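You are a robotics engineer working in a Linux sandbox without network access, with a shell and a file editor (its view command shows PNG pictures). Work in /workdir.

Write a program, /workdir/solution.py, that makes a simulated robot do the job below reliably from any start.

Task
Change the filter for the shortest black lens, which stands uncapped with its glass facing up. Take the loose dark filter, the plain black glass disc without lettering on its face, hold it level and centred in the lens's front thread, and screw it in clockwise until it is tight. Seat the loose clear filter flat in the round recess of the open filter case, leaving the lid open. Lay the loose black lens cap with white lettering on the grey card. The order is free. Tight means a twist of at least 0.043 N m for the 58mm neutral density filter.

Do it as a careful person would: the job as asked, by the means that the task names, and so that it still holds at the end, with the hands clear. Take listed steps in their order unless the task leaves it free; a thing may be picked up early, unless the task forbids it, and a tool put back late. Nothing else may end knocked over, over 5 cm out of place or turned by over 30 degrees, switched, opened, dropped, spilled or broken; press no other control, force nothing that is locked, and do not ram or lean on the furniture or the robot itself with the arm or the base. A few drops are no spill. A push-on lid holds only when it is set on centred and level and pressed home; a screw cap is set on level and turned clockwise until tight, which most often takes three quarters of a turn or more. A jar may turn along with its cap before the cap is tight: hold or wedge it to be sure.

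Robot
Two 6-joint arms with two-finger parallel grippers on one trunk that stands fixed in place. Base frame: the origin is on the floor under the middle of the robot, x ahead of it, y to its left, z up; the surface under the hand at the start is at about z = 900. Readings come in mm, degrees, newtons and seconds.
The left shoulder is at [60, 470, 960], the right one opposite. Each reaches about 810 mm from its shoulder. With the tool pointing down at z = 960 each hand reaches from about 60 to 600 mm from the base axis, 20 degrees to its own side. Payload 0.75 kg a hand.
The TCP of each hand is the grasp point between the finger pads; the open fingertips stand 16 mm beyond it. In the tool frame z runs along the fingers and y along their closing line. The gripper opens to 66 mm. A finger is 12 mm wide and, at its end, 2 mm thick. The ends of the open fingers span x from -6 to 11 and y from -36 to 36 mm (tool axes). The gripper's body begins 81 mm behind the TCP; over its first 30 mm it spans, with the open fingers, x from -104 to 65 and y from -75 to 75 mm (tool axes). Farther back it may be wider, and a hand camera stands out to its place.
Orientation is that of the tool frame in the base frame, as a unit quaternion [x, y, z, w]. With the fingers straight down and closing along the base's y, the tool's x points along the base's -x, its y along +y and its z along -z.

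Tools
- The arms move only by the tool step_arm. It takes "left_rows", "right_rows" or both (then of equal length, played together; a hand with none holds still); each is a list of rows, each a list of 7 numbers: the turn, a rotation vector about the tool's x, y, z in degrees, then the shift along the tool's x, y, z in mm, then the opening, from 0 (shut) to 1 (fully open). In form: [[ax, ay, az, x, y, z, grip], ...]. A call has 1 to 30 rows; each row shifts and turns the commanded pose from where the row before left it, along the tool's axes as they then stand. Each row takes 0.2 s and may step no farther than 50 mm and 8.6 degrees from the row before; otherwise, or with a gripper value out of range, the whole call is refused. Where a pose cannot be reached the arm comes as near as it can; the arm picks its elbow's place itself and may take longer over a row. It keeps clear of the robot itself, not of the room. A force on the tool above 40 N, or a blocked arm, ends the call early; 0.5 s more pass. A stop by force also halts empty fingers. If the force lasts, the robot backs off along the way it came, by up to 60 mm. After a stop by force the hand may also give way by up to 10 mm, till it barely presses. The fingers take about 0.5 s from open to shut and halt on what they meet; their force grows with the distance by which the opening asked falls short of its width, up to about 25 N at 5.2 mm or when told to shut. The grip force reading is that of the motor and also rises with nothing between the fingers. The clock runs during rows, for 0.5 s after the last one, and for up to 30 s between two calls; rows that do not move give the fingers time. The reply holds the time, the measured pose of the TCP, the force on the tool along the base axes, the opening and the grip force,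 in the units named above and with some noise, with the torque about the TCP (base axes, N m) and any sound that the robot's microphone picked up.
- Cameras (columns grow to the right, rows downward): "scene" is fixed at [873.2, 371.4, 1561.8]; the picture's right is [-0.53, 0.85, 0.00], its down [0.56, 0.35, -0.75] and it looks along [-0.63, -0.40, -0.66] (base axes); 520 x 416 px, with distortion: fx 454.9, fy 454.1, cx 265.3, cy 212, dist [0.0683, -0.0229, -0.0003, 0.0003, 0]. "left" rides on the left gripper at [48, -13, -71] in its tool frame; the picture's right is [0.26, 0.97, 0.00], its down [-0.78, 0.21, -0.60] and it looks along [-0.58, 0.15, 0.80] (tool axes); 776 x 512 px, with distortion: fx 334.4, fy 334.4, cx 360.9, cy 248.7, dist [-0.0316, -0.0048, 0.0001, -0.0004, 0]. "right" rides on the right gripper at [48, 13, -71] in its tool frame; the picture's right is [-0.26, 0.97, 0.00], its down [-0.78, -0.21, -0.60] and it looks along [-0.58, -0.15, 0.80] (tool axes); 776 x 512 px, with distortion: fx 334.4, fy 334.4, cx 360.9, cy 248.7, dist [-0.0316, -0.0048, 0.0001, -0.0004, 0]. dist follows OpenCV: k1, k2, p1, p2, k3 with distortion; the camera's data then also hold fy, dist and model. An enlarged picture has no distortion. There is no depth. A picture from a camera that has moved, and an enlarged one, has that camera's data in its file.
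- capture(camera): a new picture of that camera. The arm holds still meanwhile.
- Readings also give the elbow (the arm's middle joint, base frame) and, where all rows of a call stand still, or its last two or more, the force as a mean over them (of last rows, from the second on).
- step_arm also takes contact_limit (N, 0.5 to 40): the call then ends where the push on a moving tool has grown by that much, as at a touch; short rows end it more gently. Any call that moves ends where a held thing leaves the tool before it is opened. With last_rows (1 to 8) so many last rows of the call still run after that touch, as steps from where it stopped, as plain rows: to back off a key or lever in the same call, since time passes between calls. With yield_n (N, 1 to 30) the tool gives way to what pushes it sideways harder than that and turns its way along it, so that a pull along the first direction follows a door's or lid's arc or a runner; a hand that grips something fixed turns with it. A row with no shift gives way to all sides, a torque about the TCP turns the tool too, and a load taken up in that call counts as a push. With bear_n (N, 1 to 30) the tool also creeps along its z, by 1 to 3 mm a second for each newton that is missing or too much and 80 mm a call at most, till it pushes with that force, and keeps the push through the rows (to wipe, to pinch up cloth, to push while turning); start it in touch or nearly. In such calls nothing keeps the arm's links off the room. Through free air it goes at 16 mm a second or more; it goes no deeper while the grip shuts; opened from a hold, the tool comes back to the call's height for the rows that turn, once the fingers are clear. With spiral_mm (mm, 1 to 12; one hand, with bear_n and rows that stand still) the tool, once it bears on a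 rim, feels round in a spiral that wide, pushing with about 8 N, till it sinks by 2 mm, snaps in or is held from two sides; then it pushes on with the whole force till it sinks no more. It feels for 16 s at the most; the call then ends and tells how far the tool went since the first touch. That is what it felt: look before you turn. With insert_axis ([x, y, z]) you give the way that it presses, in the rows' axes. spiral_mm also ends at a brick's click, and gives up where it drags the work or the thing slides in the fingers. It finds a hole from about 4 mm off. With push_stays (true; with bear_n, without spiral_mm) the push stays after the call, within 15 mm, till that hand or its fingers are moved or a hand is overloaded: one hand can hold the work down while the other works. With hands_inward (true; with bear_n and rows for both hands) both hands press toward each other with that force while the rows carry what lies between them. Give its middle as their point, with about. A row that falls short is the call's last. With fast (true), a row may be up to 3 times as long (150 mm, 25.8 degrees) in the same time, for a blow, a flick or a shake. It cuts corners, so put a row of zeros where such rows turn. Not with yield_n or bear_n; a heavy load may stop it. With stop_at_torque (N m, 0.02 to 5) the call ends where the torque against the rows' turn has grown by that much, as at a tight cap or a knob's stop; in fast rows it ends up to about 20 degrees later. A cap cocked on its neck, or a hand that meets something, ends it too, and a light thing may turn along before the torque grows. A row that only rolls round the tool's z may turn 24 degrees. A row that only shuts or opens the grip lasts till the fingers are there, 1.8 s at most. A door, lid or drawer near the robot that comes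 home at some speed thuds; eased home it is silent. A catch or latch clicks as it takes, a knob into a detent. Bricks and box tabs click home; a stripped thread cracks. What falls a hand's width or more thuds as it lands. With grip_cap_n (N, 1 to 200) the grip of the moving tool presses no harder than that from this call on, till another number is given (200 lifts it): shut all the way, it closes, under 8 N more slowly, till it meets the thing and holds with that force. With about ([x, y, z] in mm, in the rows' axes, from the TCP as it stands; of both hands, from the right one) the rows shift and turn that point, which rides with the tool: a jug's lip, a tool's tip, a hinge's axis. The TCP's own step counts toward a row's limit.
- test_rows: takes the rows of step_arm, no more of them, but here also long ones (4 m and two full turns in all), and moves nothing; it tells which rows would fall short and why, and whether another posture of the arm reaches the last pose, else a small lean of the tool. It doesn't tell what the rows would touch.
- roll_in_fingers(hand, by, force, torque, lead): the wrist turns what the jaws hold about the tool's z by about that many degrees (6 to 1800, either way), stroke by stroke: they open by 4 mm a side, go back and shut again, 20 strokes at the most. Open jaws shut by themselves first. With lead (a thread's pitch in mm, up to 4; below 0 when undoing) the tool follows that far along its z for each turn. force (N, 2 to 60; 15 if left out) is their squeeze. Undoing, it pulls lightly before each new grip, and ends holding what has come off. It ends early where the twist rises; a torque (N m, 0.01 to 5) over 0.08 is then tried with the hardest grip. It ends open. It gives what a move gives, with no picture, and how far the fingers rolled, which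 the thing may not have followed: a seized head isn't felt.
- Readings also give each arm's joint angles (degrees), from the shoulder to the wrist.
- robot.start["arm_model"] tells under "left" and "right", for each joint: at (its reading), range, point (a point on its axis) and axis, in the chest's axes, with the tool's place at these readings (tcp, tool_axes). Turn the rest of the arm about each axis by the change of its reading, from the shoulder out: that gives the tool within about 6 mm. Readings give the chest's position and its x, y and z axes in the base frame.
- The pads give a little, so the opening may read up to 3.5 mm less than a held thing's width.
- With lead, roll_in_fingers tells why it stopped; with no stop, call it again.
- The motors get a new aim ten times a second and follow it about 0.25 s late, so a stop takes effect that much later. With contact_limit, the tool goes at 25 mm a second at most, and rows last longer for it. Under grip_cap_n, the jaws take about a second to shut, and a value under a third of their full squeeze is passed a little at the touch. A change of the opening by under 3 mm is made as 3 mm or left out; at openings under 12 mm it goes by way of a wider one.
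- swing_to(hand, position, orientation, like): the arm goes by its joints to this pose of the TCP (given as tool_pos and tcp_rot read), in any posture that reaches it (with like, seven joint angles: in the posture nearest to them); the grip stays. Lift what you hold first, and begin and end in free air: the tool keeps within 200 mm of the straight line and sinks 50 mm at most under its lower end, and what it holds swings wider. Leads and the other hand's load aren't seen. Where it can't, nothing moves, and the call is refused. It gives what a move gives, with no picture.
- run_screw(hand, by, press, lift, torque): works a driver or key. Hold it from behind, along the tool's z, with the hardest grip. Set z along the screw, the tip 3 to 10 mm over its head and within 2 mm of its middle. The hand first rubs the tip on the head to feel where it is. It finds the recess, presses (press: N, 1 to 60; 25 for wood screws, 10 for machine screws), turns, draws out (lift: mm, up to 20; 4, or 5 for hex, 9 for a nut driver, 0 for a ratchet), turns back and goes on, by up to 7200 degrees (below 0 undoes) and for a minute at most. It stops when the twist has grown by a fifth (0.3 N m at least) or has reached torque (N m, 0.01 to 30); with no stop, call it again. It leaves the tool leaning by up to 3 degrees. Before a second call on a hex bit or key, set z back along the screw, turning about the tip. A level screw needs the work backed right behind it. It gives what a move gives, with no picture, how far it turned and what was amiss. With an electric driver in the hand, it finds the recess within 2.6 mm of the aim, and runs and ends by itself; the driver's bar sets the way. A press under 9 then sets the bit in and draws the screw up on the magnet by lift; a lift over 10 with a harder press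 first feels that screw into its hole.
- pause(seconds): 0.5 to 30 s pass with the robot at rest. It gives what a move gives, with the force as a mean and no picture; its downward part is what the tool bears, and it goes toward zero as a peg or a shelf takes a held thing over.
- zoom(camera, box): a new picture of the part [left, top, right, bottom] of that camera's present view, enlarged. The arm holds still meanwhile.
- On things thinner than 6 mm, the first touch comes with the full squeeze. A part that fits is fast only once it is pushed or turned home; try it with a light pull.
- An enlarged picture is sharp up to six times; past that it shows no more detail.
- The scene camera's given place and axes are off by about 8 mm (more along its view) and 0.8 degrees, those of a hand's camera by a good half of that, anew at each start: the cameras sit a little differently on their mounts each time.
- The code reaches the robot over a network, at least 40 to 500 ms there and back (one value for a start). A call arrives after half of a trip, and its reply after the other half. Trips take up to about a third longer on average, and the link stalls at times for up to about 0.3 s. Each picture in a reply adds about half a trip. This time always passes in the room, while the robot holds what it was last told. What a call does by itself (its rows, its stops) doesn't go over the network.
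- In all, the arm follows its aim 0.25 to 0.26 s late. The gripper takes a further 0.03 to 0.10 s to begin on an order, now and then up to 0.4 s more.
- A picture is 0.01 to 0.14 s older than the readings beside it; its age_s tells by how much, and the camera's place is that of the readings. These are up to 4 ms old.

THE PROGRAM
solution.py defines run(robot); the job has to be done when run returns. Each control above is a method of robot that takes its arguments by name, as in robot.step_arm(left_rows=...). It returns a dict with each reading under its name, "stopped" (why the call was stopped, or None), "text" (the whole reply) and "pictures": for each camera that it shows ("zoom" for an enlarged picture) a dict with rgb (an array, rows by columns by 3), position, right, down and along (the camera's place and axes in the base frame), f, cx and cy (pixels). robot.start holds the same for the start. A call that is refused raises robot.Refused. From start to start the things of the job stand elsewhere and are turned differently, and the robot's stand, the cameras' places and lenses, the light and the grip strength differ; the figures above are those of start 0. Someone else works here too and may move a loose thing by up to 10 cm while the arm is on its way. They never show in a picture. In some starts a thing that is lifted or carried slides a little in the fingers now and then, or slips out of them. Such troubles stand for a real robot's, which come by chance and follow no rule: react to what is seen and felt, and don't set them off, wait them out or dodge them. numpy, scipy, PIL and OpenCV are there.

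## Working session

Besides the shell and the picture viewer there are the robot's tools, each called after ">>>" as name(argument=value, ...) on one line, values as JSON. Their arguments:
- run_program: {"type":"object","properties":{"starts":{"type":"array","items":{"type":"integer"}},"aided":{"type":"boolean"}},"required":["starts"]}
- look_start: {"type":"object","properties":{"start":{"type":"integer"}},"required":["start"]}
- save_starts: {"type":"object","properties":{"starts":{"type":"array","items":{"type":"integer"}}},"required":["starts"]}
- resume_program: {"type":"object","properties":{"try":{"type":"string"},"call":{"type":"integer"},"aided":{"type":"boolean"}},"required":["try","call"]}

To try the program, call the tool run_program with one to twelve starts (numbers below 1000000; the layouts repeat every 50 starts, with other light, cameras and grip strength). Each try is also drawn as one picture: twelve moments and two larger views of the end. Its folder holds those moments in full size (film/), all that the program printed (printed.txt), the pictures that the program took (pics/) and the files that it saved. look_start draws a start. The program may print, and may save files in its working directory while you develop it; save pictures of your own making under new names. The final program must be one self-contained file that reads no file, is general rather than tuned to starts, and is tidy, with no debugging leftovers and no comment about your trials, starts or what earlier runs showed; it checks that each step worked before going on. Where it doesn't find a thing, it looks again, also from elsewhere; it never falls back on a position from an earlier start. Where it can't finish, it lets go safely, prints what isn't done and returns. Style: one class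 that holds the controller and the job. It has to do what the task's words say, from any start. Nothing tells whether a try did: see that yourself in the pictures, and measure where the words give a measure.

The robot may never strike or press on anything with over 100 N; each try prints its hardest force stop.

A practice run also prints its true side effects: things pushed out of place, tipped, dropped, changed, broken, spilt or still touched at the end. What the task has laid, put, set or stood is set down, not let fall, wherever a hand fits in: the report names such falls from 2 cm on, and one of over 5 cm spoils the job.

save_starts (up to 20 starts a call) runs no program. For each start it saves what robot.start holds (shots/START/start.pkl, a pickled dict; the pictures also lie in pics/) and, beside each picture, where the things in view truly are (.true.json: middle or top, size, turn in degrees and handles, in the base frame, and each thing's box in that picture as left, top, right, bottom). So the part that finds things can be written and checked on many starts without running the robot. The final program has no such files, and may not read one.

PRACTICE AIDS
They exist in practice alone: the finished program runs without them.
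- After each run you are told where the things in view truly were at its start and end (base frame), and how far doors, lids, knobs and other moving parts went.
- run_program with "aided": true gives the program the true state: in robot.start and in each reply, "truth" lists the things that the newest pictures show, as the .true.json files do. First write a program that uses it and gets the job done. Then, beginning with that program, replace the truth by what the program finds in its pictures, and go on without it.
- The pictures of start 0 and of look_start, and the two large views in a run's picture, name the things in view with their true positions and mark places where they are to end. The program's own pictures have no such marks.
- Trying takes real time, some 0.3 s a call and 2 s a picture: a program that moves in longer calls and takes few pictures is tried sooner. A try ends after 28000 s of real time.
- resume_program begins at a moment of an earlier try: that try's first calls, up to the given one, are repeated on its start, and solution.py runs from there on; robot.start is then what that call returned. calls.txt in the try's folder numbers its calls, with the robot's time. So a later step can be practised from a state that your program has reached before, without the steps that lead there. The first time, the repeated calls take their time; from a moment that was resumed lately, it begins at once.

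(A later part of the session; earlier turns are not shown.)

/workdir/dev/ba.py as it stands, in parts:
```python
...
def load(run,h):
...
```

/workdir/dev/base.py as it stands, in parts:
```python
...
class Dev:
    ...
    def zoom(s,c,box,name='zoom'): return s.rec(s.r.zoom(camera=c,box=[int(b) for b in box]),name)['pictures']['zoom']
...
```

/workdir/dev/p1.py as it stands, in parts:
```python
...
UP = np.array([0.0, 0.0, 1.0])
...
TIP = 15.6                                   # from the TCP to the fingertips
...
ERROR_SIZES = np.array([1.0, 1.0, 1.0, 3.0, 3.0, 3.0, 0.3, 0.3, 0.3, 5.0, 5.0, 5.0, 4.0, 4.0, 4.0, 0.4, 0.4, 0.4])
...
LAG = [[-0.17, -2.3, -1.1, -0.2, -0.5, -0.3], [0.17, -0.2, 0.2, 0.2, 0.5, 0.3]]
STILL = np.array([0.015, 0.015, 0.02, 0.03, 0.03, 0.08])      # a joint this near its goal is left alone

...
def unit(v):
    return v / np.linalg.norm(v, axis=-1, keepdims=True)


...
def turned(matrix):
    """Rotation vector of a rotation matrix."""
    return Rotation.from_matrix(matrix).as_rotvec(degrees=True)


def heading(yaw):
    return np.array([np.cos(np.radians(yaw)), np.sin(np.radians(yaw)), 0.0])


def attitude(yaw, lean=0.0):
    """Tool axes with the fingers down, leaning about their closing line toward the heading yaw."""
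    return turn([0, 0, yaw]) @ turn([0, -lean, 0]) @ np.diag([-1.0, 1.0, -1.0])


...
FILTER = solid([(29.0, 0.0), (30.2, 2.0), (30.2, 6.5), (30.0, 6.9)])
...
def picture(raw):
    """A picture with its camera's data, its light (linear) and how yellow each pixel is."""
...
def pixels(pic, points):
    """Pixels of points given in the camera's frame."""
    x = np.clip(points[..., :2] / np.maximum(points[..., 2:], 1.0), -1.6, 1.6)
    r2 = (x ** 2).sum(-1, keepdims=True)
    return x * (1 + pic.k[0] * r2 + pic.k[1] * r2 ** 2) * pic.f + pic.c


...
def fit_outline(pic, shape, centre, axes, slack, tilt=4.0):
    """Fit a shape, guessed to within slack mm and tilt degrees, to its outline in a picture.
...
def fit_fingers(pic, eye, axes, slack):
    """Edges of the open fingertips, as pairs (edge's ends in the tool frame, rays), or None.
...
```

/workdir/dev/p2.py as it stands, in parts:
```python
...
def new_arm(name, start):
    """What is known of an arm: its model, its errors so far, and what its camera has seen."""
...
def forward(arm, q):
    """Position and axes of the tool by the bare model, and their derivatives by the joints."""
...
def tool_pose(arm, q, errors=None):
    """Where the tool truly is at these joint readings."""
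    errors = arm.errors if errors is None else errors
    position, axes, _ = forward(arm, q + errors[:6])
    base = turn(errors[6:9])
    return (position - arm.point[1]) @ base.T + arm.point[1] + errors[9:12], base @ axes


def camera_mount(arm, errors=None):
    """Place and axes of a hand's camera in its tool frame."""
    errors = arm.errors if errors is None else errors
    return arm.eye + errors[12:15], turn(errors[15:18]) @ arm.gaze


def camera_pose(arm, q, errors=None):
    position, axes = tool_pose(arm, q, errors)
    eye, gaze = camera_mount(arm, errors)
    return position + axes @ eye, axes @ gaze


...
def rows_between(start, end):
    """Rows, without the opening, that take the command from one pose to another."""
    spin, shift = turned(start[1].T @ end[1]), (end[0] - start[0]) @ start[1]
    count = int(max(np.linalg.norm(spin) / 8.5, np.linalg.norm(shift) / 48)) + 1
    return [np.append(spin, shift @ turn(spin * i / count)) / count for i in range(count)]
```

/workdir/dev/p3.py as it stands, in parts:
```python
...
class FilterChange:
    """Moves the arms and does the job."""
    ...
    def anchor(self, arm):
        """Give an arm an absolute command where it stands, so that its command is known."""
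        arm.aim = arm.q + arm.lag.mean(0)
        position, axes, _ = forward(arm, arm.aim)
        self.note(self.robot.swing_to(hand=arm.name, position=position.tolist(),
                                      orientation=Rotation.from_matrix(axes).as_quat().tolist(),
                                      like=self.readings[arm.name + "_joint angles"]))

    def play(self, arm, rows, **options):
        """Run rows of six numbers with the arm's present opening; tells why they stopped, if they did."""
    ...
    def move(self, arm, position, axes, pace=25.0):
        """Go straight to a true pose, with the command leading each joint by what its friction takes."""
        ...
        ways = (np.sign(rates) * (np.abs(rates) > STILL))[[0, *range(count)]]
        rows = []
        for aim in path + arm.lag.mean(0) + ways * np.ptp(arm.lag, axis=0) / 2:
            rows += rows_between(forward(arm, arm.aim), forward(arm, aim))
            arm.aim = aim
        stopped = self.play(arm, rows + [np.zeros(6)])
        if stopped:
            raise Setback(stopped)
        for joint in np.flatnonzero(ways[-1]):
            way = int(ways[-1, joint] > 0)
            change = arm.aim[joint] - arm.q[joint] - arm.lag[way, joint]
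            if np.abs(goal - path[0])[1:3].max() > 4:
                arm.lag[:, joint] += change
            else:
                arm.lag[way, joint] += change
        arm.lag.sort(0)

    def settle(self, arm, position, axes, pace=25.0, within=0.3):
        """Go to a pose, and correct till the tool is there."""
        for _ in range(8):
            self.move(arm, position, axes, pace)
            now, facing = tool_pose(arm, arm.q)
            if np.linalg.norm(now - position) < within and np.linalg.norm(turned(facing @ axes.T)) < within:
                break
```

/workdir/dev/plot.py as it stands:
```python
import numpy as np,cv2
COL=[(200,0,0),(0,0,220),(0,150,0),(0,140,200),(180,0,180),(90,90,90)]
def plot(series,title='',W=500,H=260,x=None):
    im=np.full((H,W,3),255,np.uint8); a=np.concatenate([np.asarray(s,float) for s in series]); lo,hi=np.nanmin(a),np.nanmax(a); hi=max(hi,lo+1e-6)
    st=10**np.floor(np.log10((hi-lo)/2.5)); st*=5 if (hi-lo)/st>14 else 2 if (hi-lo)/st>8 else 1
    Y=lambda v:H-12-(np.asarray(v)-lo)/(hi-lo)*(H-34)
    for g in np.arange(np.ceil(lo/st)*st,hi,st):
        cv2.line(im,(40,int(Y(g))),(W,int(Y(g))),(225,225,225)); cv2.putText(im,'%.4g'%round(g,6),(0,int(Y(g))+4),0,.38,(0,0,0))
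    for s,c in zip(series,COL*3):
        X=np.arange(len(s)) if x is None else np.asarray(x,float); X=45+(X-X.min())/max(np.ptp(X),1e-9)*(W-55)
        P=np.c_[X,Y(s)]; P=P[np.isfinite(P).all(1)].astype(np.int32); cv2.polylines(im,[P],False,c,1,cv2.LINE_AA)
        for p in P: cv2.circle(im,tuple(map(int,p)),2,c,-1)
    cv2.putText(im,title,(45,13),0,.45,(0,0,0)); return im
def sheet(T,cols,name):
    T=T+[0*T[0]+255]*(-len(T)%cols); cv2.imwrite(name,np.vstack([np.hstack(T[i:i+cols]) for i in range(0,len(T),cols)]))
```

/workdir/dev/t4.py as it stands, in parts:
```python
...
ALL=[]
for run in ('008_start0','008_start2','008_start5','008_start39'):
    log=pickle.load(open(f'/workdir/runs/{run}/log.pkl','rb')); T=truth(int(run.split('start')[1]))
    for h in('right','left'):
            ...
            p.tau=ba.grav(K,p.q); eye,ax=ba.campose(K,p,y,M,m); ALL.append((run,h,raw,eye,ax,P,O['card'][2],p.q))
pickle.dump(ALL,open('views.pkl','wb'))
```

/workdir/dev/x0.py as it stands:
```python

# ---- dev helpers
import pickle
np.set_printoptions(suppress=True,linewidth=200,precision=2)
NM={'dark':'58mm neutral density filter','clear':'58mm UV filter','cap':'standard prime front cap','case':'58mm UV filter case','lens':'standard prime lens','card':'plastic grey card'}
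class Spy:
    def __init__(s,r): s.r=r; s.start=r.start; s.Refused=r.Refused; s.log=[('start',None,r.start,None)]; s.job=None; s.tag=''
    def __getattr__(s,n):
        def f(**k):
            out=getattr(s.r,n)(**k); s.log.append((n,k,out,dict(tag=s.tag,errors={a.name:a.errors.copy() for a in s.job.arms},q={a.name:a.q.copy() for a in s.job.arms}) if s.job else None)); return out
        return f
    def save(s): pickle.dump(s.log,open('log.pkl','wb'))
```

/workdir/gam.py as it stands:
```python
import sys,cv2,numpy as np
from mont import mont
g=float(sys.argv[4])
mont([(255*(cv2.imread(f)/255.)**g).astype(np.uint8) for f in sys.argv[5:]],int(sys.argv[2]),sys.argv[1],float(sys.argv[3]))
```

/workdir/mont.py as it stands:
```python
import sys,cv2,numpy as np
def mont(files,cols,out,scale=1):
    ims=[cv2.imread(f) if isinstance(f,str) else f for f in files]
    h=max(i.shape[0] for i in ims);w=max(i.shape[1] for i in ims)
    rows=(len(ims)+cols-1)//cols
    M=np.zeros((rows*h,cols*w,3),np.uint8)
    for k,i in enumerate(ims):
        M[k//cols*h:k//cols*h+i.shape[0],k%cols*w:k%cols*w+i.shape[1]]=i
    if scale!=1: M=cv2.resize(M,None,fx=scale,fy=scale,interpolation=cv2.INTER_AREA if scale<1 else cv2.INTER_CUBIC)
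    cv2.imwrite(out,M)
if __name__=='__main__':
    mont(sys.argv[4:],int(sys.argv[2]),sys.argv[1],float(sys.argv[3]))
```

View /workdir/v/a.png

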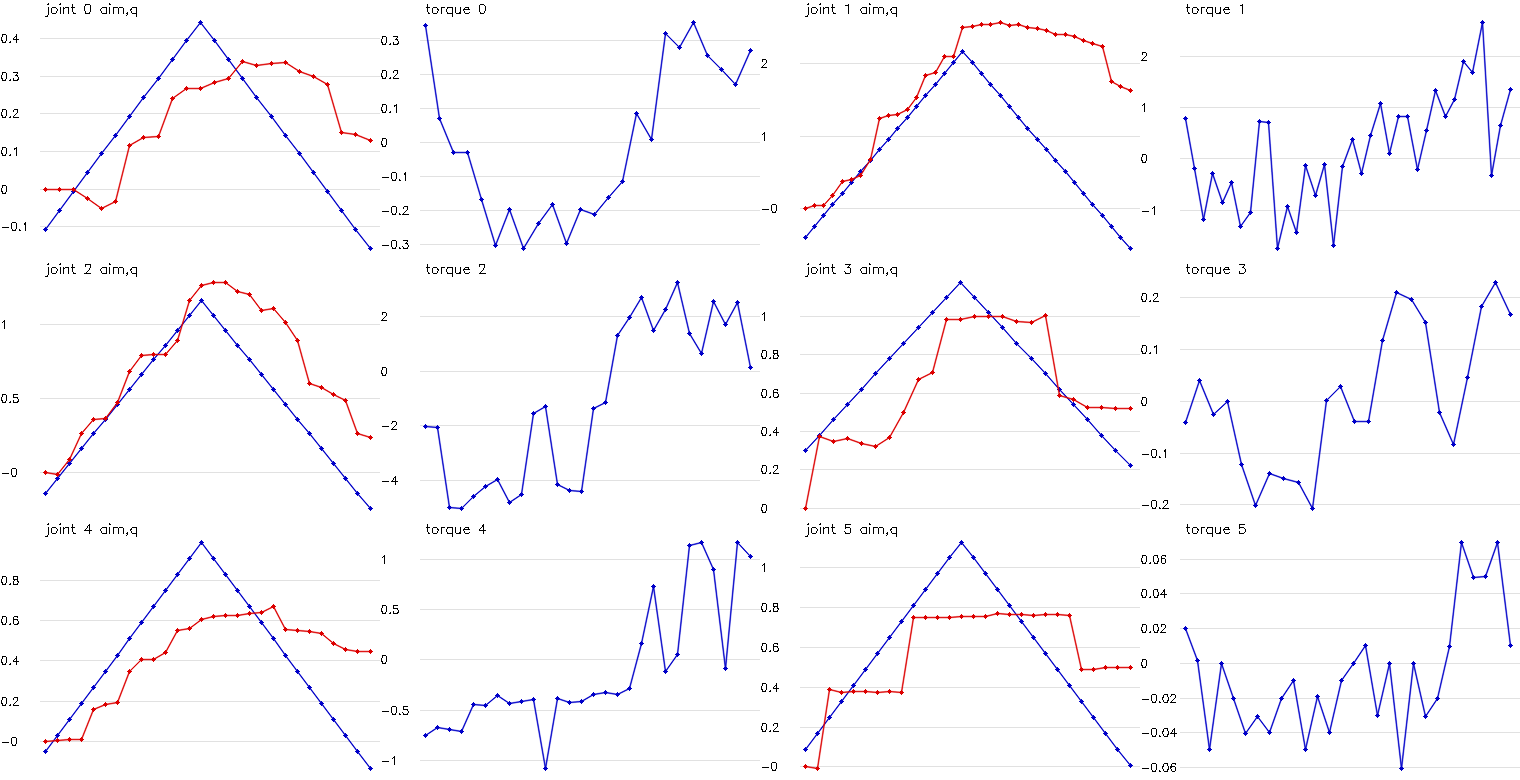

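```bash
cd /workdir/dev; cat > x5.py <<'E'
def run(robot):
    spy=Spy(robot); j=FilterChange(spy); spy.job=j; L,R=j.arms; rec=[]
    def note(tag):
        r=j.readings; rec.append((tag,r['time_s'],R.aim.copy(),R.q.copy(),np.array(r['right_tool_pos']),forward(R,R.aim)[0]))
    def approach(goal,tag,back=np.array([1,3,2,1.5,1.5,1.5]),sh=(1,1,.5,0)):
        rows=[]
        for s in sh:
            aim=goal-back*s; rows+=rows_between(forward(R,R.aim),forward(R,aim)); R.aim=aim
        j.play(R,rows+[np.zeros(6)]*3); note(tag)
    try:
        j.anchor(R)
        j.move(R,np.array([400,-250,1040.]),attitude(0)); g=R.aim.copy()
        for i in range(14): approach(g,'same')
        for i in range(24): approach(g+np.eye(6)[5]*.05*i,'roll')
        for i in range(24): approach(g+np.eye(6)[1]*.04*i,'shoulder')
        for i in range(14): approach(g,'slow',sh=(1,1,.8,.6,.5,.4,.3,.2,.1,0))
    finally: pickle.dump(rec,open('rec.pkl','wb'))
E
cat p1.py p2.py p3.py x0.py x5.py > ../solution.py
```

```text
(no output)
```

>>> run_program(starts=[0], aided=true)

```text
start 0: the program ran to its end; ended at 174 s after 78 calls; force stops 0; side effects: none; picture: runs/013_start0/film.png
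truly, at the start (base frame, mm): standard prime lens middle [380.0, -120.0, 936.0], turned -90.0 degrees; 58mm UV filter middle [405.0, 121.0, 903.0], turned 66.0 degrees; 58mm UV filter case top [511.0, 247.0, 903.0], turned -131.0 degrees; standard prime front cap middle [284.0, -168.0, 904.0], turned -169.0 degrees; plastic grey card middle [530.0, -71.0, 901.0], turned 84.0 degrees; standard lens focus ring middle [380.0, -120.0, 949.0], turned to 0.0 degrees (shut 0.0, open 110.0); standard prime rear cap middle [380.0, -120.0, 907.0], turned -90.0 degrees; 58mm neutral density filter middle [450.0, -220.0, 903.0], turned -90.0 degrees; 58mm UV filter case lid middle [451.0, 298.0, 905.0], turned to 175.0 degrees (shut 0.0, open 175.0); 58mm UV filter case middle [511.0, 247.0, 904.0], turned -131.0 degrees
truly, at the end (base frame, mm): standard prime lens middle [380.0, -120.0, 936.0], turned -90.0 degrees; 58mm UV filter middle [405.0, 121.0, 903.0], turned 66.0 degrees; 58mm UV filter case top [511.0, 247.0, 903.0], turned -131.0 degrees; standard prime front cap middle [284.0, -168.0, 904.0], turned -169.0 degrees; plastic grey card middle [530.0, -71.0, 901.0], turned 84.0 degrees; standard prime focus switch middle [385.0, -158.0, 931.0], slid to 0.0 (shut 0.0, open 4.0); 58mm neutral density filter middle [450.0, -220.0, 903.0], turned -90.0 degrees; standard lens focus ring middle [380.0, -120.0, 949.0], turned to 0.0 degrees (shut 0.0, open 110.0); standard prime rear cap middle [380.0, -120.0, 907.0], turned -90.0 degrees; 58mm neutral density filter case lid middle [650.0, -227.0, 922.0], turned to -0.0 degrees (shut 0.0, open 175.0); 58mm neutral density filter case middle [652.0, -227.0, 913.0], turned -71.0 degrees; 77mm polarizing filter case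 lid middle [711.0, -205.0, 923.0], turned to -0.0 degrees (shut 0.0, open 175.0); 77mm polarizer ring middle [711.0, -205.0, 920.0], turned to -0.0 degrees (shut 0.0, open 360.0); 77mm polarizing filter middle [712.0, -205.0, 916.0], turned -56.0 degrees; 77mm polarizing filter case middle [713.0, -205.0, 914.0], turned -71.0 degrees; 58mm UV filter case lid middle [451.0, 298.0, 905.0], turned to 175.0 degrees (shut 0.0, open 175.0)
truly, parts that move: standard lens focus ring turns from 0 (shut) to 110 (open) degrees: 0 at the start, 0 to 0 on the way, 0 at the end; 58mm UV filter case lid turns from 0 (shut) to 175 (open) degrees: 175 at the start, 175 to 175 on the way, 175 at the end; 58mm neutral density filter case lid turns from 0 (shut) to 175 (open) degrees: -0 at the start, -0 to -0 on the way, -0 at the end; 77mm polarizing filter case lid turns from 0 (shut) to 175 (open) degrees: -0 at the start, -0 to -0 on the way, -0 at the end; 77mm polarizer ring turns from 0 (shut) to 360 (open) degrees: -0 at the start, -0 to -0 on the way, -0 at the end; standard prime focus switch slides from 0 (shut) to 4 (open) mm: 0 at the start, 0 to 0 on the way, 0 at the end
```

```bash
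cd /workdir/dev; python3 - <<'E'
import pickle,numpy as np
from plot import *
np.set_printoptions(suppress=True,linewidth=200,precision=2)
rec=pickle.load(open('../runs/013_start0/rec.pkl','rb')); T=[]
for k in ('same','roll','shoulder','slow'):
    r=[x for x in rec if x[0]==k]; A=np.array([x[2] for x in r]); Q=np.array([x[3] for x in r]); P=np.array([x[4]-x[5] for x in r])
    T.append(plot(list((A-Q).T),k+' lag (b r g o m gray)',700,240)); T.append(plot(list((P-P.mean(0)).T),k+' pos err',700,240))
sheet(T,2,'../v/a.png')
E
```

```text
(no output)
```

View /workdir/v/a.png

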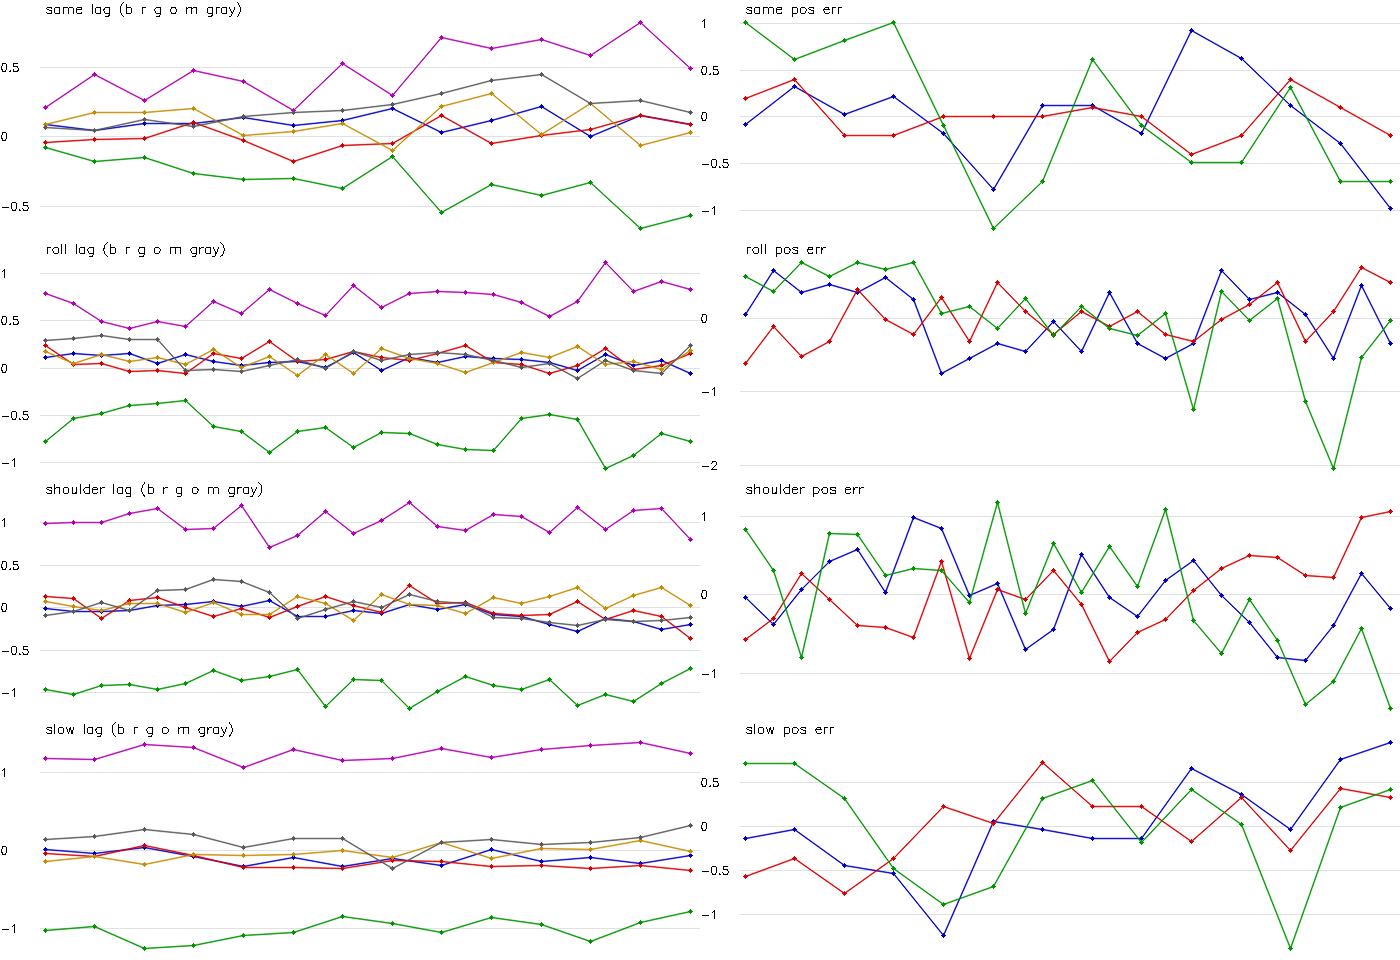

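```bash
cd /workdir/dev
cat > t6.py <<'E'
import sys,pickle,time,warnings,os; warnings.simplefilter('ignore')
exec(open('p1.py').read()+open('p2.py').read())
np.set_printoptions(suppress=True,linewidth=200,precision=3)
ALL=pickle.load(open('views.pkl','rb')); OUT={}
for run in ('008_start0','008_start2','008_start5','008_start39'):
    st=pickle.load(open(f'/workdir/runs/{run}/log.pkl','rb'))[0][1]
    for h in('right','left'):
        arm=new_arm(h,st); V=[v for v in ALL if v[:2]==(run,h)]
        FF=[f for f in (fit_fingers(picture(v[2]),*camera_mount(arm),12) for v in V[:10]) if f]
        ends,dirs=[np.concatenate(x) for x in zip(*FF)]
        q=np.array([v[7] for v in V]); E=np.array([v[3] for v in V]); A=np.array([v[4] for v in V])
        def f(x):
            e,a=camera_pose(arm,q,x); eye,gaze=camera_mount(arm,x); pl=unit(np.cross(ends[:,0]-eye,ends[:,1]-ends[:,0]))
            return np.r_[((e-E)/.3).ravel(),(turned(a@A.transpose(0,2,1))/.06).ravel(),x/ERROR_SIZES,(dirs@gaze.T*pl).sum(1)/.003/np.sqrt(len(FF))]
        r=least_squares(f,np.zeros(18)); print(run,h,len(FF),r.x.round(2).tolist(),'rms',np.sqrt(np.mean(r.fun[:156]**2)).round(2)); OUT[int(run.split('start')[1]),h]=r.x
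pickle.dump(OUT,open('truecal.pkl','wb'))
open('xcal.py','w').write('CAL='+repr({k:v.round(3).tolist() for k,v in OUT.items()})+'\n')
E
python3 t6.py
python3 - <<'E'
s=open('/workdir/dev/p3.py').read()
old=s[s.index("        for joint in np.flatnonzero(ways[-1]):"):s.index("    def settle")]
new='''        surprise = (arm.aim - arm.q - arm.lag.mean(0)) * np.abs(ways[-1]) - ways[-1] * np.ptp(arm.lag, axis=0) / 2
        if np.abs(goal - path[0])[1:3].max() > 4:
            arm.lag += 0.7 * surprise
        else:
            arm.lag += surprise * np.where(ways[-1] == [[-1], [1]], 0.5, 0.2)
        arm.lag.sort(0)

'''
s=s.replace(old,new)
s=s.replace('''    def settle(self, arm, position, axes, pace=25.0, within=0.3):''','''    def settle(self, arm, position, axes, pace=25.0, within=0.6):''').replace("for _ in range(8):","for attempt in range(12):").replace("                break\n","                break\n        return attempt + 1\n")
open('/workdir/dev/p3.py','w').write(s)
s=open('/workdir/dev/p1.py').read()
s=s.replace("STILL = np.array([0.015, 0.015, 0.02, 0.03, 0.03, 0.08])","STILL = np.array([0.03, 0.04, 0.06, 0.07, 0.07, 0.3])")
open('/workdir/dev/p1.py','w').write(s)
E
cat >> x0.py <<'E'
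def truth(j,n):
    for t in j.readings.get('truth',[]):
        if t['name']==NM[n] and 'centre' in t: return t
def say(j,a,tag):
    p,A=tool_pose(a,a.q); r=j.readings; h=a.name
    print('%-10s t%5.1f tip'%(tag,r['time_s']),p+A[:,2]*TIP,'tilt',np.degrees(A[:2,2]),'roll %.1f'%a.q[5],'gap',r[h+'_finger_gap'],'gf',r[h+'_grip_force'],'F',np.array(r[h+'_wrist_force']),'M',r[h+'_moment'],r['stopped'] or '')
def extra(r):
    return [l for l in r['text'].split('\n') if not l.startswith(('left','right','chest','time_s'))]
def zoomat(j,a,P,size):
    eye,ax=camera_pose(a,a.q); c=(np.array(P,float)-eye)@ax; u=pixels(a.camera,c); h=min(size*a.camera.f[0]/c[2],255); w=h*776/512
    u=np.clip(u,[w,h],[776-w,512-h]); r=j.robot.zoom(camera=a.name,box=[int(u[0]-w),int(u[1]-h),int(u[0]+w),int(u[1]+h)]); j.readings['truth']=r.get('truth',[])
    return picture(r['pictures']['zoom'])
def tipto(j,a,tip,A,pace=25,within=.6):
    n=j.settle(a,np.array(tip,float)-A[:,2]*TIP,A,pace,within); return n
def inhand(j,a,shape=FILTER):
    p,A=tool_pose(a,a.q); pic=zoomat(j,a,p+A[:,2]*14,42); eye,gaze=camera_mount(a)
    f=fit_outline(pic,shape,(np.array([0.5,0,TIP+2.3])-eye)@gaze,gaze.T@np.diag([-1.,1,-1]),4)
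    if f is None: print('  inhand none'); return
    print('  inhand',eye+gaze@f.centre,'tilt',np.degrees((gaze@f.axes)[:2,2]),'share %.2f'%f.share,truth(j,'dark')); return f
E
cat > x6.py <<'E'
def run(robot):
    spy=Spy(robot); j=FilterChange(spy); spy.job=j; L,R=j.arms
    for a in j.arms: a.errors=np.array(CAL[0,a.name]); j.anchor(a)
    try:
        j.move(L,np.array([250,420,1120.]),attitude(0))
        yaw=40; A=attitude(yaw); nd=np.array([450,-220,0])+0.5*heading(yaw); ln=np.array([380,-120,0])+0.5*heading(yaw)
        print(tipto(j,R,nd+UP*990,A,within=2)); print(tipto(j,R,nd+UP*915,A)); say(j,R,'hover'); zoomat(j,R,[450,-220,903],45)
        print(tipto(j,R,nd+UP*902.5,A,5)); say(j,R,'down'); zoomat(j,R,[450,-220,903],45)
        R.grip=0.0; j.play(R,[np.zeros(6)]*8,grip_cap_n=12); say(j,R,'shut'); inhand(j,R)
        j.move(R,nd+UP*(990+TIP),A,10); say(j,R,'up'); inhand(j,R)
        print(tipto(j,R,ln+UP*985,A,15)); say(j,R,'over'); inhand(j,R)
        print(tipto(j,R,ln+UP*968,A,5)); say(j,R,'near'); inhand(j,R)
        print('calls',len(spy.log)-1)
        for i in range(10):
            j.play(R,[[0,0,0,0,0,.5]]*3+[np.zeros(6)]*3); say(j,R,'press%d'%i)
        inhand(j,R); j.robot.zoom(camera='scene',box=[140,160,240,240])
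        for i in range(16):
            j.play(R,[[0,0,3 if i<8 else 3,0,0,0]]*4+[np.zeros(6)]*1); say(j,R,'turn%d'%i)
            if i%4==3: inhand(j,R); print(truth(j,'lens'))
    finally: spy.save()
E
cat p1.py p2.py p3.py x0.py xcal.py x6.py > ../solution.py
```

```text
008_start0 right 6 [-1.03, 0.13, -0.45, 3.96, -0.82, -0.15, 0.43, 0.05, -0.09, -4.27, -3.82, -1.74, 2.19, 0.45, -6.0, -0.28, -0.39, -0.22] rms 0.51
008_start0 left 8 [0.3, 0.54, -0.19, -1.79, 3.7, -1.04, 0.35, -0.17, -0.03, 10.82, -3.1, 1.8, 1.42, 0.63, -4.52, -0.06, 0.13, -0.03] rms 0.42
008_start2 right 3 [1.2, 0.8, -0.63, -4.26, -0.28, 2.4, -0.27, -0.61, 0.11, -4.22, 3.86, -1.72, -5.16, 2.89, 3.46, -0.22, -0.55, -0.05] rms 0.55
008_start2 left 8 [-0.1, 0.03, 0.15, 0.05, -0.6, -2.32, 0.04, -0.24, 0.01, -2.14, -0.62, -0.38, -3.26, -0.07, -1.35, 0.14, -0.0, 0.29] rms 0.24
008_start5 right 7 [0.05, 0.26, 0.2, 0.01, 0.99, 2.39, 0.18, -0.23, 0.0, 3.92, -0.75, -0.36, -0.73, 0.49, -2.82, -0.23, 0.2, -0.21] rms 0.25
008_start5 left 10 [-0.12, 0.33, -0.03, 0.82, 2.55, 1.37, 0.03, -0.17, 0.01, 8.65, 1.79, 1.35, 2.92, 8.22, -0.81, 0.6, -0.17, -0.19] rms 0.46
008_start39 right 6 [-1.22, -0.18, 0.27, 3.89, -0.41, -3.07, -0.0, -0.05, -0.11, -0.71, -2.26, 0.25, 2.41, 4.73, -3.25, 0.18, -0.28, 0.32] rms 0.18
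008_start39 left 8 [0.19, -0.14, 0.29, -1.01, 0.9, -1.9, 0.1, -0.02, -0.02, 3.37, -1.24, 0.34, -3.38, 2.82, -2.9, 0.15, -0.04, 0.02] rms 0.36
```

>>> run_program(starts=[0], aided=true)

```text
start 0: the program ran to its end; ended at 101 s after 71 calls; force stops 0; side effects: prime is still touched; filter nd58 is still touched; picture: runs/014_start0/film.png
truly, at the start (base frame, mm): standard prime lens middle [380.0, -120.0, 936.0], turned -90.0 degrees; 58mm UV filter middle [405.0, 121.0, 903.0], turned 66.0 degrees; 58mm UV filter case top [511.0, 247.0, 903.0], turned -131.0 degrees; standard prime front cap middle [284.0, -168.0, 904.0], turned -169.0 degrees; plastic grey card middle [530.0, -71.0, 901.0], turned 84.0 degrees; standard lens focus ring middle [380.0, -120.0, 949.0], turned to 0.0 degrees (shut 0.0, open 110.0); standard prime rear cap middle [380.0, -120.0, 907.0], turned -90.0 degrees; 58mm neutral density filter middle [450.0, -220.0, 903.0], turned -90.0 degrees; 58mm UV filter case lid middle [451.0, 298.0, 905.0], turned to 175.0 degrees (shut 0.0, open 175.0); 58mm UV filter case middle [511.0, 247.0, 904.0], turned -131.0 degrees
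truly, at the end (base frame, mm): standard prime lens middle [384.0, -122.0, 936.0], turned -117.0 degrees; 58mm UV filter middle [405.0, 121.0, 903.0], turned 66.0 degrees; 58mm UV filter case top [511.0, 247.0, 903.0], turned -131.0 degrees; standard prime front cap middle [284.0, -168.0, 904.0], turned -169.0 degrees; plastic grey card middle [530.0, -71.0, 901.0], turned 84.0 degrees; 58mm neutral density filter middle [385.0, -123.0, 967.0], turned 101.0 degrees; standard lens focus ring middle [385.0, -122.0, 949.0], turned to 0.1 degrees (shut 0.0, open 110.0); standard prime rear cap middle [384.0, -122.0, 908.0], turned -117.0 degrees; 58mm neutral density filter case lid middle [650.0, -227.0, 922.0], turned to -0.0 degrees (shut 0.0, open 175.0); 58mm neutral density filter case middle [652.0, -227.0, 913.0], turned -71.0 degrees; 58mm UV filter case lid middle [451.0, 298.0, 905.0], turned to 175.0 degrees (shut 0.0, open 175.0); 77mm polarizing filter case lid middle [711.0, -205.0, 923.0], turned to -0.0 degrees (shut 0.0, open 175.0); 77mm polarizer ring middle [711.0, -205.0, 920.0], turned to -0.0 degrees (shut 0.0, open 360.0); 77mm polarizing filter middle [712.0, -205.0, 916.0], turned -56.0 degrees; 77mm polarizing filter case middle [713.0, -205.0, 914.0], turned -71.0 degrees; 58mm UV filter case middle [511.0, 247.0, 904.0], turned -131.0 degrees
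truly, parts that move: standard lens focus ring turns from 0 (shut) to 110 (open) degrees: 0 at the start, 0 to 0.1 on the way, 0.1 at the end; 58mm UV filter case lid turns from 0 (shut) to 175 (open) degrees: 175 at the start, 175 to 175 on the way, 175 at the end; 58mm neutral density filter case lid turns from 0 (shut) to 175 (open) degrees: -0 at the start, -0 to -0 on the way, -0 at the end; 77mm polarizing filter case lid turns from 0 (shut) to 175 (open) degrees: -0 at the start, -0 to -0 on the way, -0 at the end; 77mm polarizer ring turns from 0 (shut) to 360 (open) degrees: -0 at the start, -0 to -0 on the way, -0 at the end; 77mm UV filter case lid turns from 0 (shut) to 175 (open) degrees: -0 at the start, -0 to -0 on the way, -0 at the end; standard prime focus switch slides from 0 (shut) to 4 (open) mm: 0 at the start, 0 to 0 on the way, 0 at the end
.78 0.97] roll 79.4 gap 59.2 gf 12.1 F [5.8 8.1 9.7] M [-0.42, 0.29, 0.04] 
turn6      t 86.4 tip [ 383.22 -119.49  963.44] tilt [0.89 0.97] roll 91.3 gap 59.2 gf 12.0 F [7.1 8.2 9.3] M [-0.43, 0.32, 0.06] 
turn7      t 88.0 tip [ 383.52 -119.92  963.52] tilt [0.9  0.93] roll 103.2 gap 59.2 gf 12.1 F [6.9 8.4 9.2] M [-0.4, 0.3, 0.06] 
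  inhand [-1.47 -0.09 16.81] tilt [-0.84  0.74] share 0.70 {'name': '58mm neutral density filter', 'centre': [384.0, -121.0, 966.0], 'size': [60.0, 60.0, 7.0], 'yaw': 174.0, 'tilt': 0, 'foot_top_z': [963.0, 970.0]}
{'name': 'standard prime lens', 'centre': [384.0, -121.0, 936.0], 'size': [74.0, 74.0, 55.0], 'yaw': -99.0, 'tilt': 0, 'foot_top_z': [908.0, 964.0]}
turn8      t 89.9 tip [ 383.64 -120.3   963.54] tilt [0.86 0.92] roll 115.3 gap 59.2 gf 12.0 F [4.7 4.  7. ] M [-0.28, 0.22, 0.01] 
turn9      t 91.5 tip [ 383.62 -120.42  963.61] tilt [0.88 0.86] roll 127.6 gap 59.2 gf 12.0 F [-5.4 -8.6 -1.7] M [0.46, -0.2, 0.09] 
turn10     t 93.0 tip [ 383.83 -120.3   963.53] tilt [0.87 0.94] roll 139.2 gap 59.2 gf 12.2 F [-2.1 -1.4  2.2] M [0.09, -0.27, 0.08] 
turn11     t 94.7 tip [ 383.93 -120.31  963.62] tilt [0.88 0.95] roll 151.3 gap 59.2 gf 12.0 F [-4.  -4.9  0.3] M [0.22, -0.48, 0.12] 
  inhand [ 1.47 -0.22 17.04] tilt [ 5.39 -1.1 ] share 0.48 {'name': '58mm neutral density filter', 'centre': [384.0, -122.0, 966.0], 'size': [60.0, 60.0, 7.0], 'yaw': 126.0, 'tilt': 0, 'foot_top_z': [963.0, 970.0]}
{'name': 'standard prime lens', 'centre': [384.0, -121.0, 936.0], 'size': [74.0, 74.0, 55.0], 'yaw': -116.0, 'tilt': 0, 'foot_top_z': [908.0, 964.0]}
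turn12     t 96.5 tip [ 384.37 -120.22  963.21] tilt [1.01 0.93] roll 163.4 gap 59.2 gf 12.4 F [7.  5.9 6.9] M [-0.16, -0.05, 0.06] 
turn13     t 98.1 tip [ 384.32 -120.63  963.41] tilt [0.89 0.91] roll 174.8 gap 59.2 gf 12.2 F [-4.6 -4.1  1.2] M [0.16, -0.44, 0.08] 
turn14     t 98.9 tip [ 384.22 -120.62  963.41] tilt [0.88 0.9 ] roll 174.9 gap 59.2 gf 12.1 F [1.  1.8 4.8] M [-0.18, -0.14, 0.02] 
turn15     t100.5 tip [ 385.06 -121.41  963.58] tilt [0.08 1.7 ] roll 175.3 gap 59.2 gf 11.8 F [-3.   1.2  4.3] M [-0.22, 0.03, 0.0] 
  inhand [-2.66 -0.47 20.05] tilt [2.78 0.15] share 0.61 {'name': '58mm neutral density filter', 'centre': [385.0, -123.0, 967.0], 'size': [60.0, 60.0, 7.0], 'yaw': 101.0, 'tilt': 1, 'foot_top_z': [962.0, 971.0]}
{'name': 'standard prime lens', 'centre': [384.0, -122.0, 936.0], 'size': [74.0, 74.0, 55.0], 'yaw': -117.0, 'tilt': 1, 'foot_top_z': [908.0, 965.0]}
```

```bash
cd /workdir; head -c 5200 runs/014_start0/printed.txt; ls runs/014_start0/pics | head -40
```

```text
3
12
hover      t 29.2 tip [ 450.64 -220.93  914.8 ] tilt [ 0.03 -0.37] roll -6.9 gap 66.0 gf 0.1 F [ 0.8  0.3 -1.1] M [-0.11, 0.33, -0.01] 
2
down       t 32.4 tip [ 450.47 -219.81  902.47] tilt [ 0.   -0.05] roll -6.8 gap 66.0 gf 0.0 F [7.9 4.5 0.4] M [0.3, -0.3, 0.02] 
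shut       t 35.1 tip [ 449.64 -220.4   901.34] tilt [-0.07 -0.12] roll -6.7 gap 59.2 gf 11.9 F [12.4  8.1  4.2] M [-0.07, 0.37, -0.06] 
  inhand [-1.36 -0.11 17.17] tilt [-0.86 -0.21] share 0.78 {'name': '58mm neutral density filter', 'centre': [450.0, -220.0, 904.0], 'size': [60.0, 60.0, 7.0], 'yaw': -90.0, 'tilt': 0, 'foot_top_z': [900.0, 907.0]}
up         t 39.1 tip [ 449.91 -218.6   989.15] tilt [ 0.05 -0.02] roll -6.9 gap 59.2 gf 12.1 F [-0.3 -1.5 -8.8] M [0.3, -0.28, 0.08] 
  inhand [-1.17 -0.06 17.06] tilt [-0.61 -0.31] share 0.72 {'name': '58mm neutral density filter', 'centre': [451.0, -218.0, 992.0], 'size': [60.0, 60.0, 7.0], 'yaw': -90.0, 'tilt': 0, 'foot_top_z': [988.0, 995.0]}
3
over       t 45.4 tip [ 380.   -120.07  985.13] tilt [-0.07 -0.15] roll 7.7 gap 59.2 gf 11.8 F [7.6 8.  5.6] M [-0.29, 0.27, -0.02] 
  inhand [-1.48 -0.04 17.27] tilt [-0.97 -0.01] share 0.80 {'name': '58mm neutral density filter', 'centre': [381.0, -120.0, 988.0], 'size': [60.0, 60.0, 7.0], 'yaw': -90.0, 'tilt': 0, 'foot_top_z': [984.0, 991.0]}
8
near       t 56.3 tip [ 380.27 -120.16  968.34] tilt [-0.   -0.06] roll 7.8 gap 59.2 gf 12.0 F [-7.2 -6.9 -8.2] M [0.27, -0.26, 0.01] 
  inhand [-1.55 -0.01 17.42] tilt [-0.77  0.2 ] share 0.74 {'name': '58mm neutral density filter', 'centre': [381.0, -120.0, 971.0], 'size': [60.0, 60.0, 7.0], 'yaw': -90.0, 'tilt': 0, 'foot_top_z': [967.0, 974.0]}
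calls 39
press0     t 58.3 tip [ 380.69 -120.46  968.63] tilt [ 0.01 -0.03] roll 7.7 gap 59.2 gf 12.4 F [-0.8  0.6 -1.2] M [-0.12, 0.09, -0.04] 
press1     t 60.1 tip [ 380.69 -120.36  968.73] tilt [ 0.02 -0.01] roll 7.7 gap 59.2 gf 12.0 F [2.1 2.2 1.7] M [-0.26, 0.22, -0.03] 
press2     t 61.9 tip [ 381.35 -119.84  968.44] tilt [0.21 0.11] roll 7.7 gap 59.2 gf 11.8 F [1.7 3.5 2.2] M [-0.27, 0.28, -0.03] 
press3     t 63.7 tip [ 381.56 -119.6   967.27] tilt [0.22 0.26] roll 7.7 gap 59.2 gf 12.7 F [3.9 4.8 2.8] M [-0.24, 0.21, -0.04] 
press4     t 65.5 tip [ 381.36 -119.99  964.35] tilt [0.22 0.17] roll 7.7 gap 59.2 gf 12.0 F [5.3 8.5 4. ] M [-0.24, 0.21, -0.03] 
press5     t 67.3 tip [ 381.37 -119.98  964.14] tilt [0.24 0.19] roll 7.7 gap 59.2 gf 11.6 F [5.6 6.9 4.5] M [-0.29, 0.29, -0.04] 
press6     t 69.1 tip [ 381.93 -119.64  964.07] tilt [0.41 0.37] roll 7.7 gap 59.2 gf 11.8 F [10.6 12.4 10.6] M [-0.27, 0.35, -0.04] 
press7     t 70.9 tip [ 382.07 -119.63  964.17] tilt [0.47 0.42] roll 7.7 gap 59.2 gf 11.6 F [ 7.9 10.2  9.6] M [-0.3, 0.33, -0.02] 
press8     t 72.7 tip [ 382.39 -119.48  964.19] tilt [0.5  0.58] roll 7.6 gap 59.2 gf 11.7 F [ 6.9  9.9 10.1] M [-0.28, 0.33, -0.09] 
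press9     t 74.5 tip [ 382.66 -119.13  963.93] tilt [0.72 0.8 ] roll 7.7 gap 59.2 gf 12.1 F [ 9.7 13.4 13.4] M [-0.24, 0.34, -0.08] 
  inhand [-1.5  -0.04 17.54] tilt [-1.97  0.05] share 0.73 {'name': '58mm neutral density filter', 'centre': [383.0, -119.0, 966.0], 'size': [60.0, 60.0, 7.0], 'yaw': -90.0, 'tilt': 0, 'foot_top_z': [963.0, 970.0]}
turn0      t 76.5 tip [ 382.91 -118.87  963.86] tilt [0.82 0.99] roll 19.7 gap 59.2 gf 12.2 F [-1.6 -1.6  3.1] M [0.43, -0.19, 0.1] 
turn1      t 78.2 tip [ 382.81 -118.98  963.85] tilt [0.83 0.97] roll 31.7 gap 59.2 gf 12.8 F [-4.2 -3.6  1. ] M [0.43, -0.23, 0.08] 
turn2      t 79.8 tip [ 382.79 -118.96  963.68] tilt [0.73 1.03] roll 43.4 gap 59.2 gf 11.9 F [-3.1 -1.4  2.1] M [0.24, -0.3, 0.06] 
turn3      t 81.4 tip [ 383.13 -118.99  963.54] tilt [0.91 1.  ] roll 55.5 gap 59.2 gf 11.9 F [-2.3 -2.8  3.4] M [0.37, -0.16, 0.06] 
  inhand [ 1.86 -1.08 13.42] tilt [-1.87 -4.17] share 0.43 {'name': '58mm neutral density filter', 'centre': [384.0, -119.0, 966.0], 'size': [60.0, 60.0, 7.0], 'yaw': -138.0, 'tilt': 0, 'foot_top_z': [963.0, 970.0]}
{'name': 'standard prime lens', 'centre': [384.0, -119.0, 936.0], 'size': [74.0, 74.0, 55.0], 'yaw': -92.0, 'tilt': 0, 'foot_top_z': [908.0, 963.0]}
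turn4      t 83.2 tip [ 382.79 -119.49  963.64] tilt [0.76 0.93] roll 67.6 gap 59.2 gf 11.2 F [-1.5 -2.2  2.4] M [0.18, -0.02, 0.04] 
turn5      t 84.8 tip [ 383.01 -119.47  963.46] tilt [0.78 0.97] roll 79.4 gap 59.2 gf 12.1 F [5.8 8.1 9.7] M [-0.42, 0.29, 0.04] 
turn6      t 86.4 tip [ 383.22 -119.49  963.44] tilt [0.89 0.97] roll 91.3 gap 59.2 gf 12.0 F [7.1 8.2 9.3] M [-0.43, 0.32, 0.06] 
turn7      t 88.0 tip [ 383.52 -119.92  963.52] tilt [0.9  0.93] roll 103.2 gap 59.2 gf 12.1 F [6.9 8.4 9.2] M [-0.4, 0.3, 0.06] 
  inhand [-1.47 -0.09 16.81] tilt [-0.84  0.74] share 0.70 {'name': '58mm neutral density filter', 'centre': [384.0, -121.0, 966.0], 'size': [60.0, 60.0, 7.0], 'yaw': 174.0, 'tilt': 0, 'foot_top_z': [963.0, 970.0]}
{'name': 'standard prime lens', 'centre': [384.0, -121.0, 936.0], 'size': [74.0, 74.0, 55.0], 'yaw': -99.0, 'tilt': 0, 'foot_top_z': [908.0, 964.0]}
turn8      t 89.9 tip [ 383.64 -120.3   963.54] tilt [0.86 0.92] roll 115.3 gap 59.2 gf 12.0 F [4.7 4.  7. ] M [-0.28, 0.22, 0.01] 
turn9      t 91.5 tip [ 383.62 -120.42  963.61] ti000_left.json
000_left.png
000_right.json
000_right.png
000_scene.json
000_scene.png
023_zoom.json
023_zoom.png
027_zoom.json
027_zoom.png
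029_zoom.json
029_zoom.png
032_zoom.json
032_zoom.png
037_zoom.json
037_zoom.png
048_zoom.json
048_zoom.png
062_zoom.json
062_zoom.png
063_zoom.json
063_zoom.png
069_zoom.json
069_zoom.png
075_zoom.json
075_zoom.png
081_zoom.json
081_zoom.png
087_zoom.json
087_zoom.png
```

```bash
cd /workdir; P=runs/014_start0/pics; python3 gam.py v/a.png 3 0.66 0.6 $P/023_zoom.png $P/029_zoom.png $P/032_zoom.png $P/048_zoom.png $P/062_zoom.png $P/063_zoom.png
```

```text
(no output)
```

View /workdir/v/a.png

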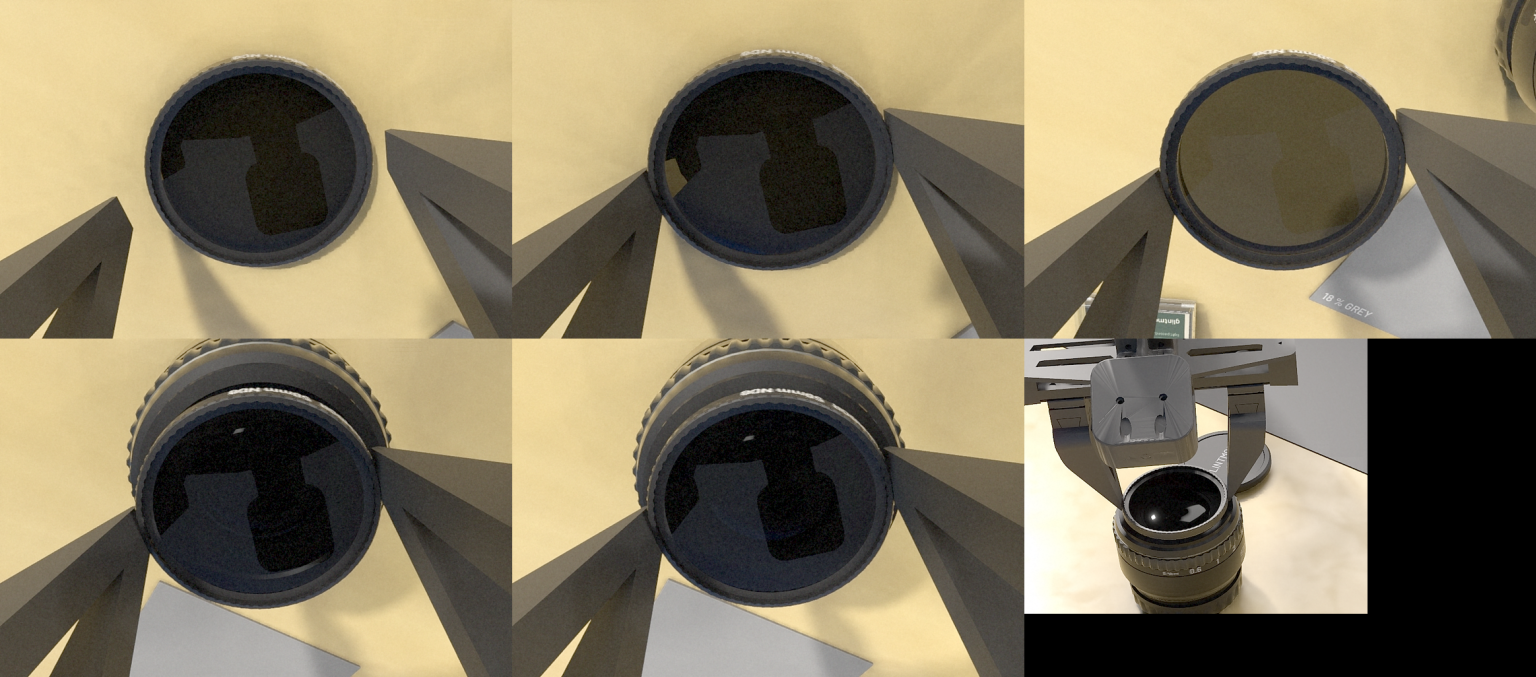

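```bash
cd /workdir/dev; cat >> x0.py <<'E'
def relax(j,a,n=1,**k):
    aim=a.q+a.lag.mean(0); rows=rows_between(forward(a,a.aim),forward(a,aim)); a.aim=aim; return j.play(a,rows+[np.zeros(6)]*n,**k)
def tr(j,a,*names):
    p,A=tool_pose(a,a.q); zoomat(j,a,p+A[:,2]*20,60)
    print('    truth',[(n,t['centre'],t['yaw'],t['tilt'],t['foot_top_z']) for n in names for t in [truth(j,n)] if t])
def roll(j,a,by,rate=6,**k):
    n=int(np.ceil(abs(by)/rate)); a.aim=a.aim+np.eye(6)[5]*by; return j.play(a,[[0,0,by/n,0,0,0]]*n+[np.zeros(6)]*2,**k)
def setup(robot,s=0):
    spy=Spy(robot); j=FilterChange(spy); spy.job=j; L,R=j.arms
    for a in j.arms: a.errors=np.array(CAL[s,a.name]); j.anchor(a)
    j.move(L,np.array([250,420,1120.]),attitude(0)); return spy,j,L,R
def picknd(j,R,yaw,h=3.0,x=0.5,force=12):
    A=attitude(yaw); nd=np.array([450,-220,0])+x*heading(yaw)
    tipto(j,R,nd+UP*990,A,within=3); tipto(j,R,nd+UP*915,A,within=1.2)
    print(tipto(j,R,nd+UP*(900+h),A,5,.5)); R.grip=0.0; relax(j,R,7,grip_cap_n=force); say(j,R,'shut')
    j.move(R,nd+UP*(990+TIP),A,10); say(j,R,'up'); return inhand(j,R)
E
cat > x7.py <<'E'
def run(robot):
    spy,j,L,R=setup(robot)
    try:
        picknd(j,R,40)
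        yaw=47.6+165; A=attitude(yaw); ln=np.array([380,-120,0])+0.5*heading(yaw)
        print(tipto(j,R,ln+UP*985,A,15,2)); print(tipto(j,R,ln+UP*970,A,5,.5)); say(j,R,'near'); tr(j,R,'dark','lens')
        j.move(R,ln+UP*(963+TIP),A,2); say(j,R,'press'); tr(j,R,'dark','lens')
        for k in range(3):
            for i in range(8):
                roll(j,R,41); say(j,R,'turn%d'%i)
                if i%2: tr(j,R,'dark','lens')
            R.grip=1.0; j.play(R,[np.zeros(6)]*4); say(j,R,'open'); tr(j,R,'dark','lens')
            if k==1: break
            p,B=tool_pose(R,R.q); t=truth(j,'lens')['centre']; ln=np.array([t[0],t[1],0])
            tipto(j,R,ln+UP*975,B,5,2); tipto(j,R,ln+UP*975,A,5,1); tr(j,R,'dark','lens'); print(tipto(j,R,ln+UP*965.5,A,5,.6))
            R.grip=0.0; relax(j,R,7); say(j,R,'shut')
    finally: spy.save()
E
cat p1.py p2.py p3.py x0.py xcal.py x7.py > ../solution.py
```

```text
(no output)
```

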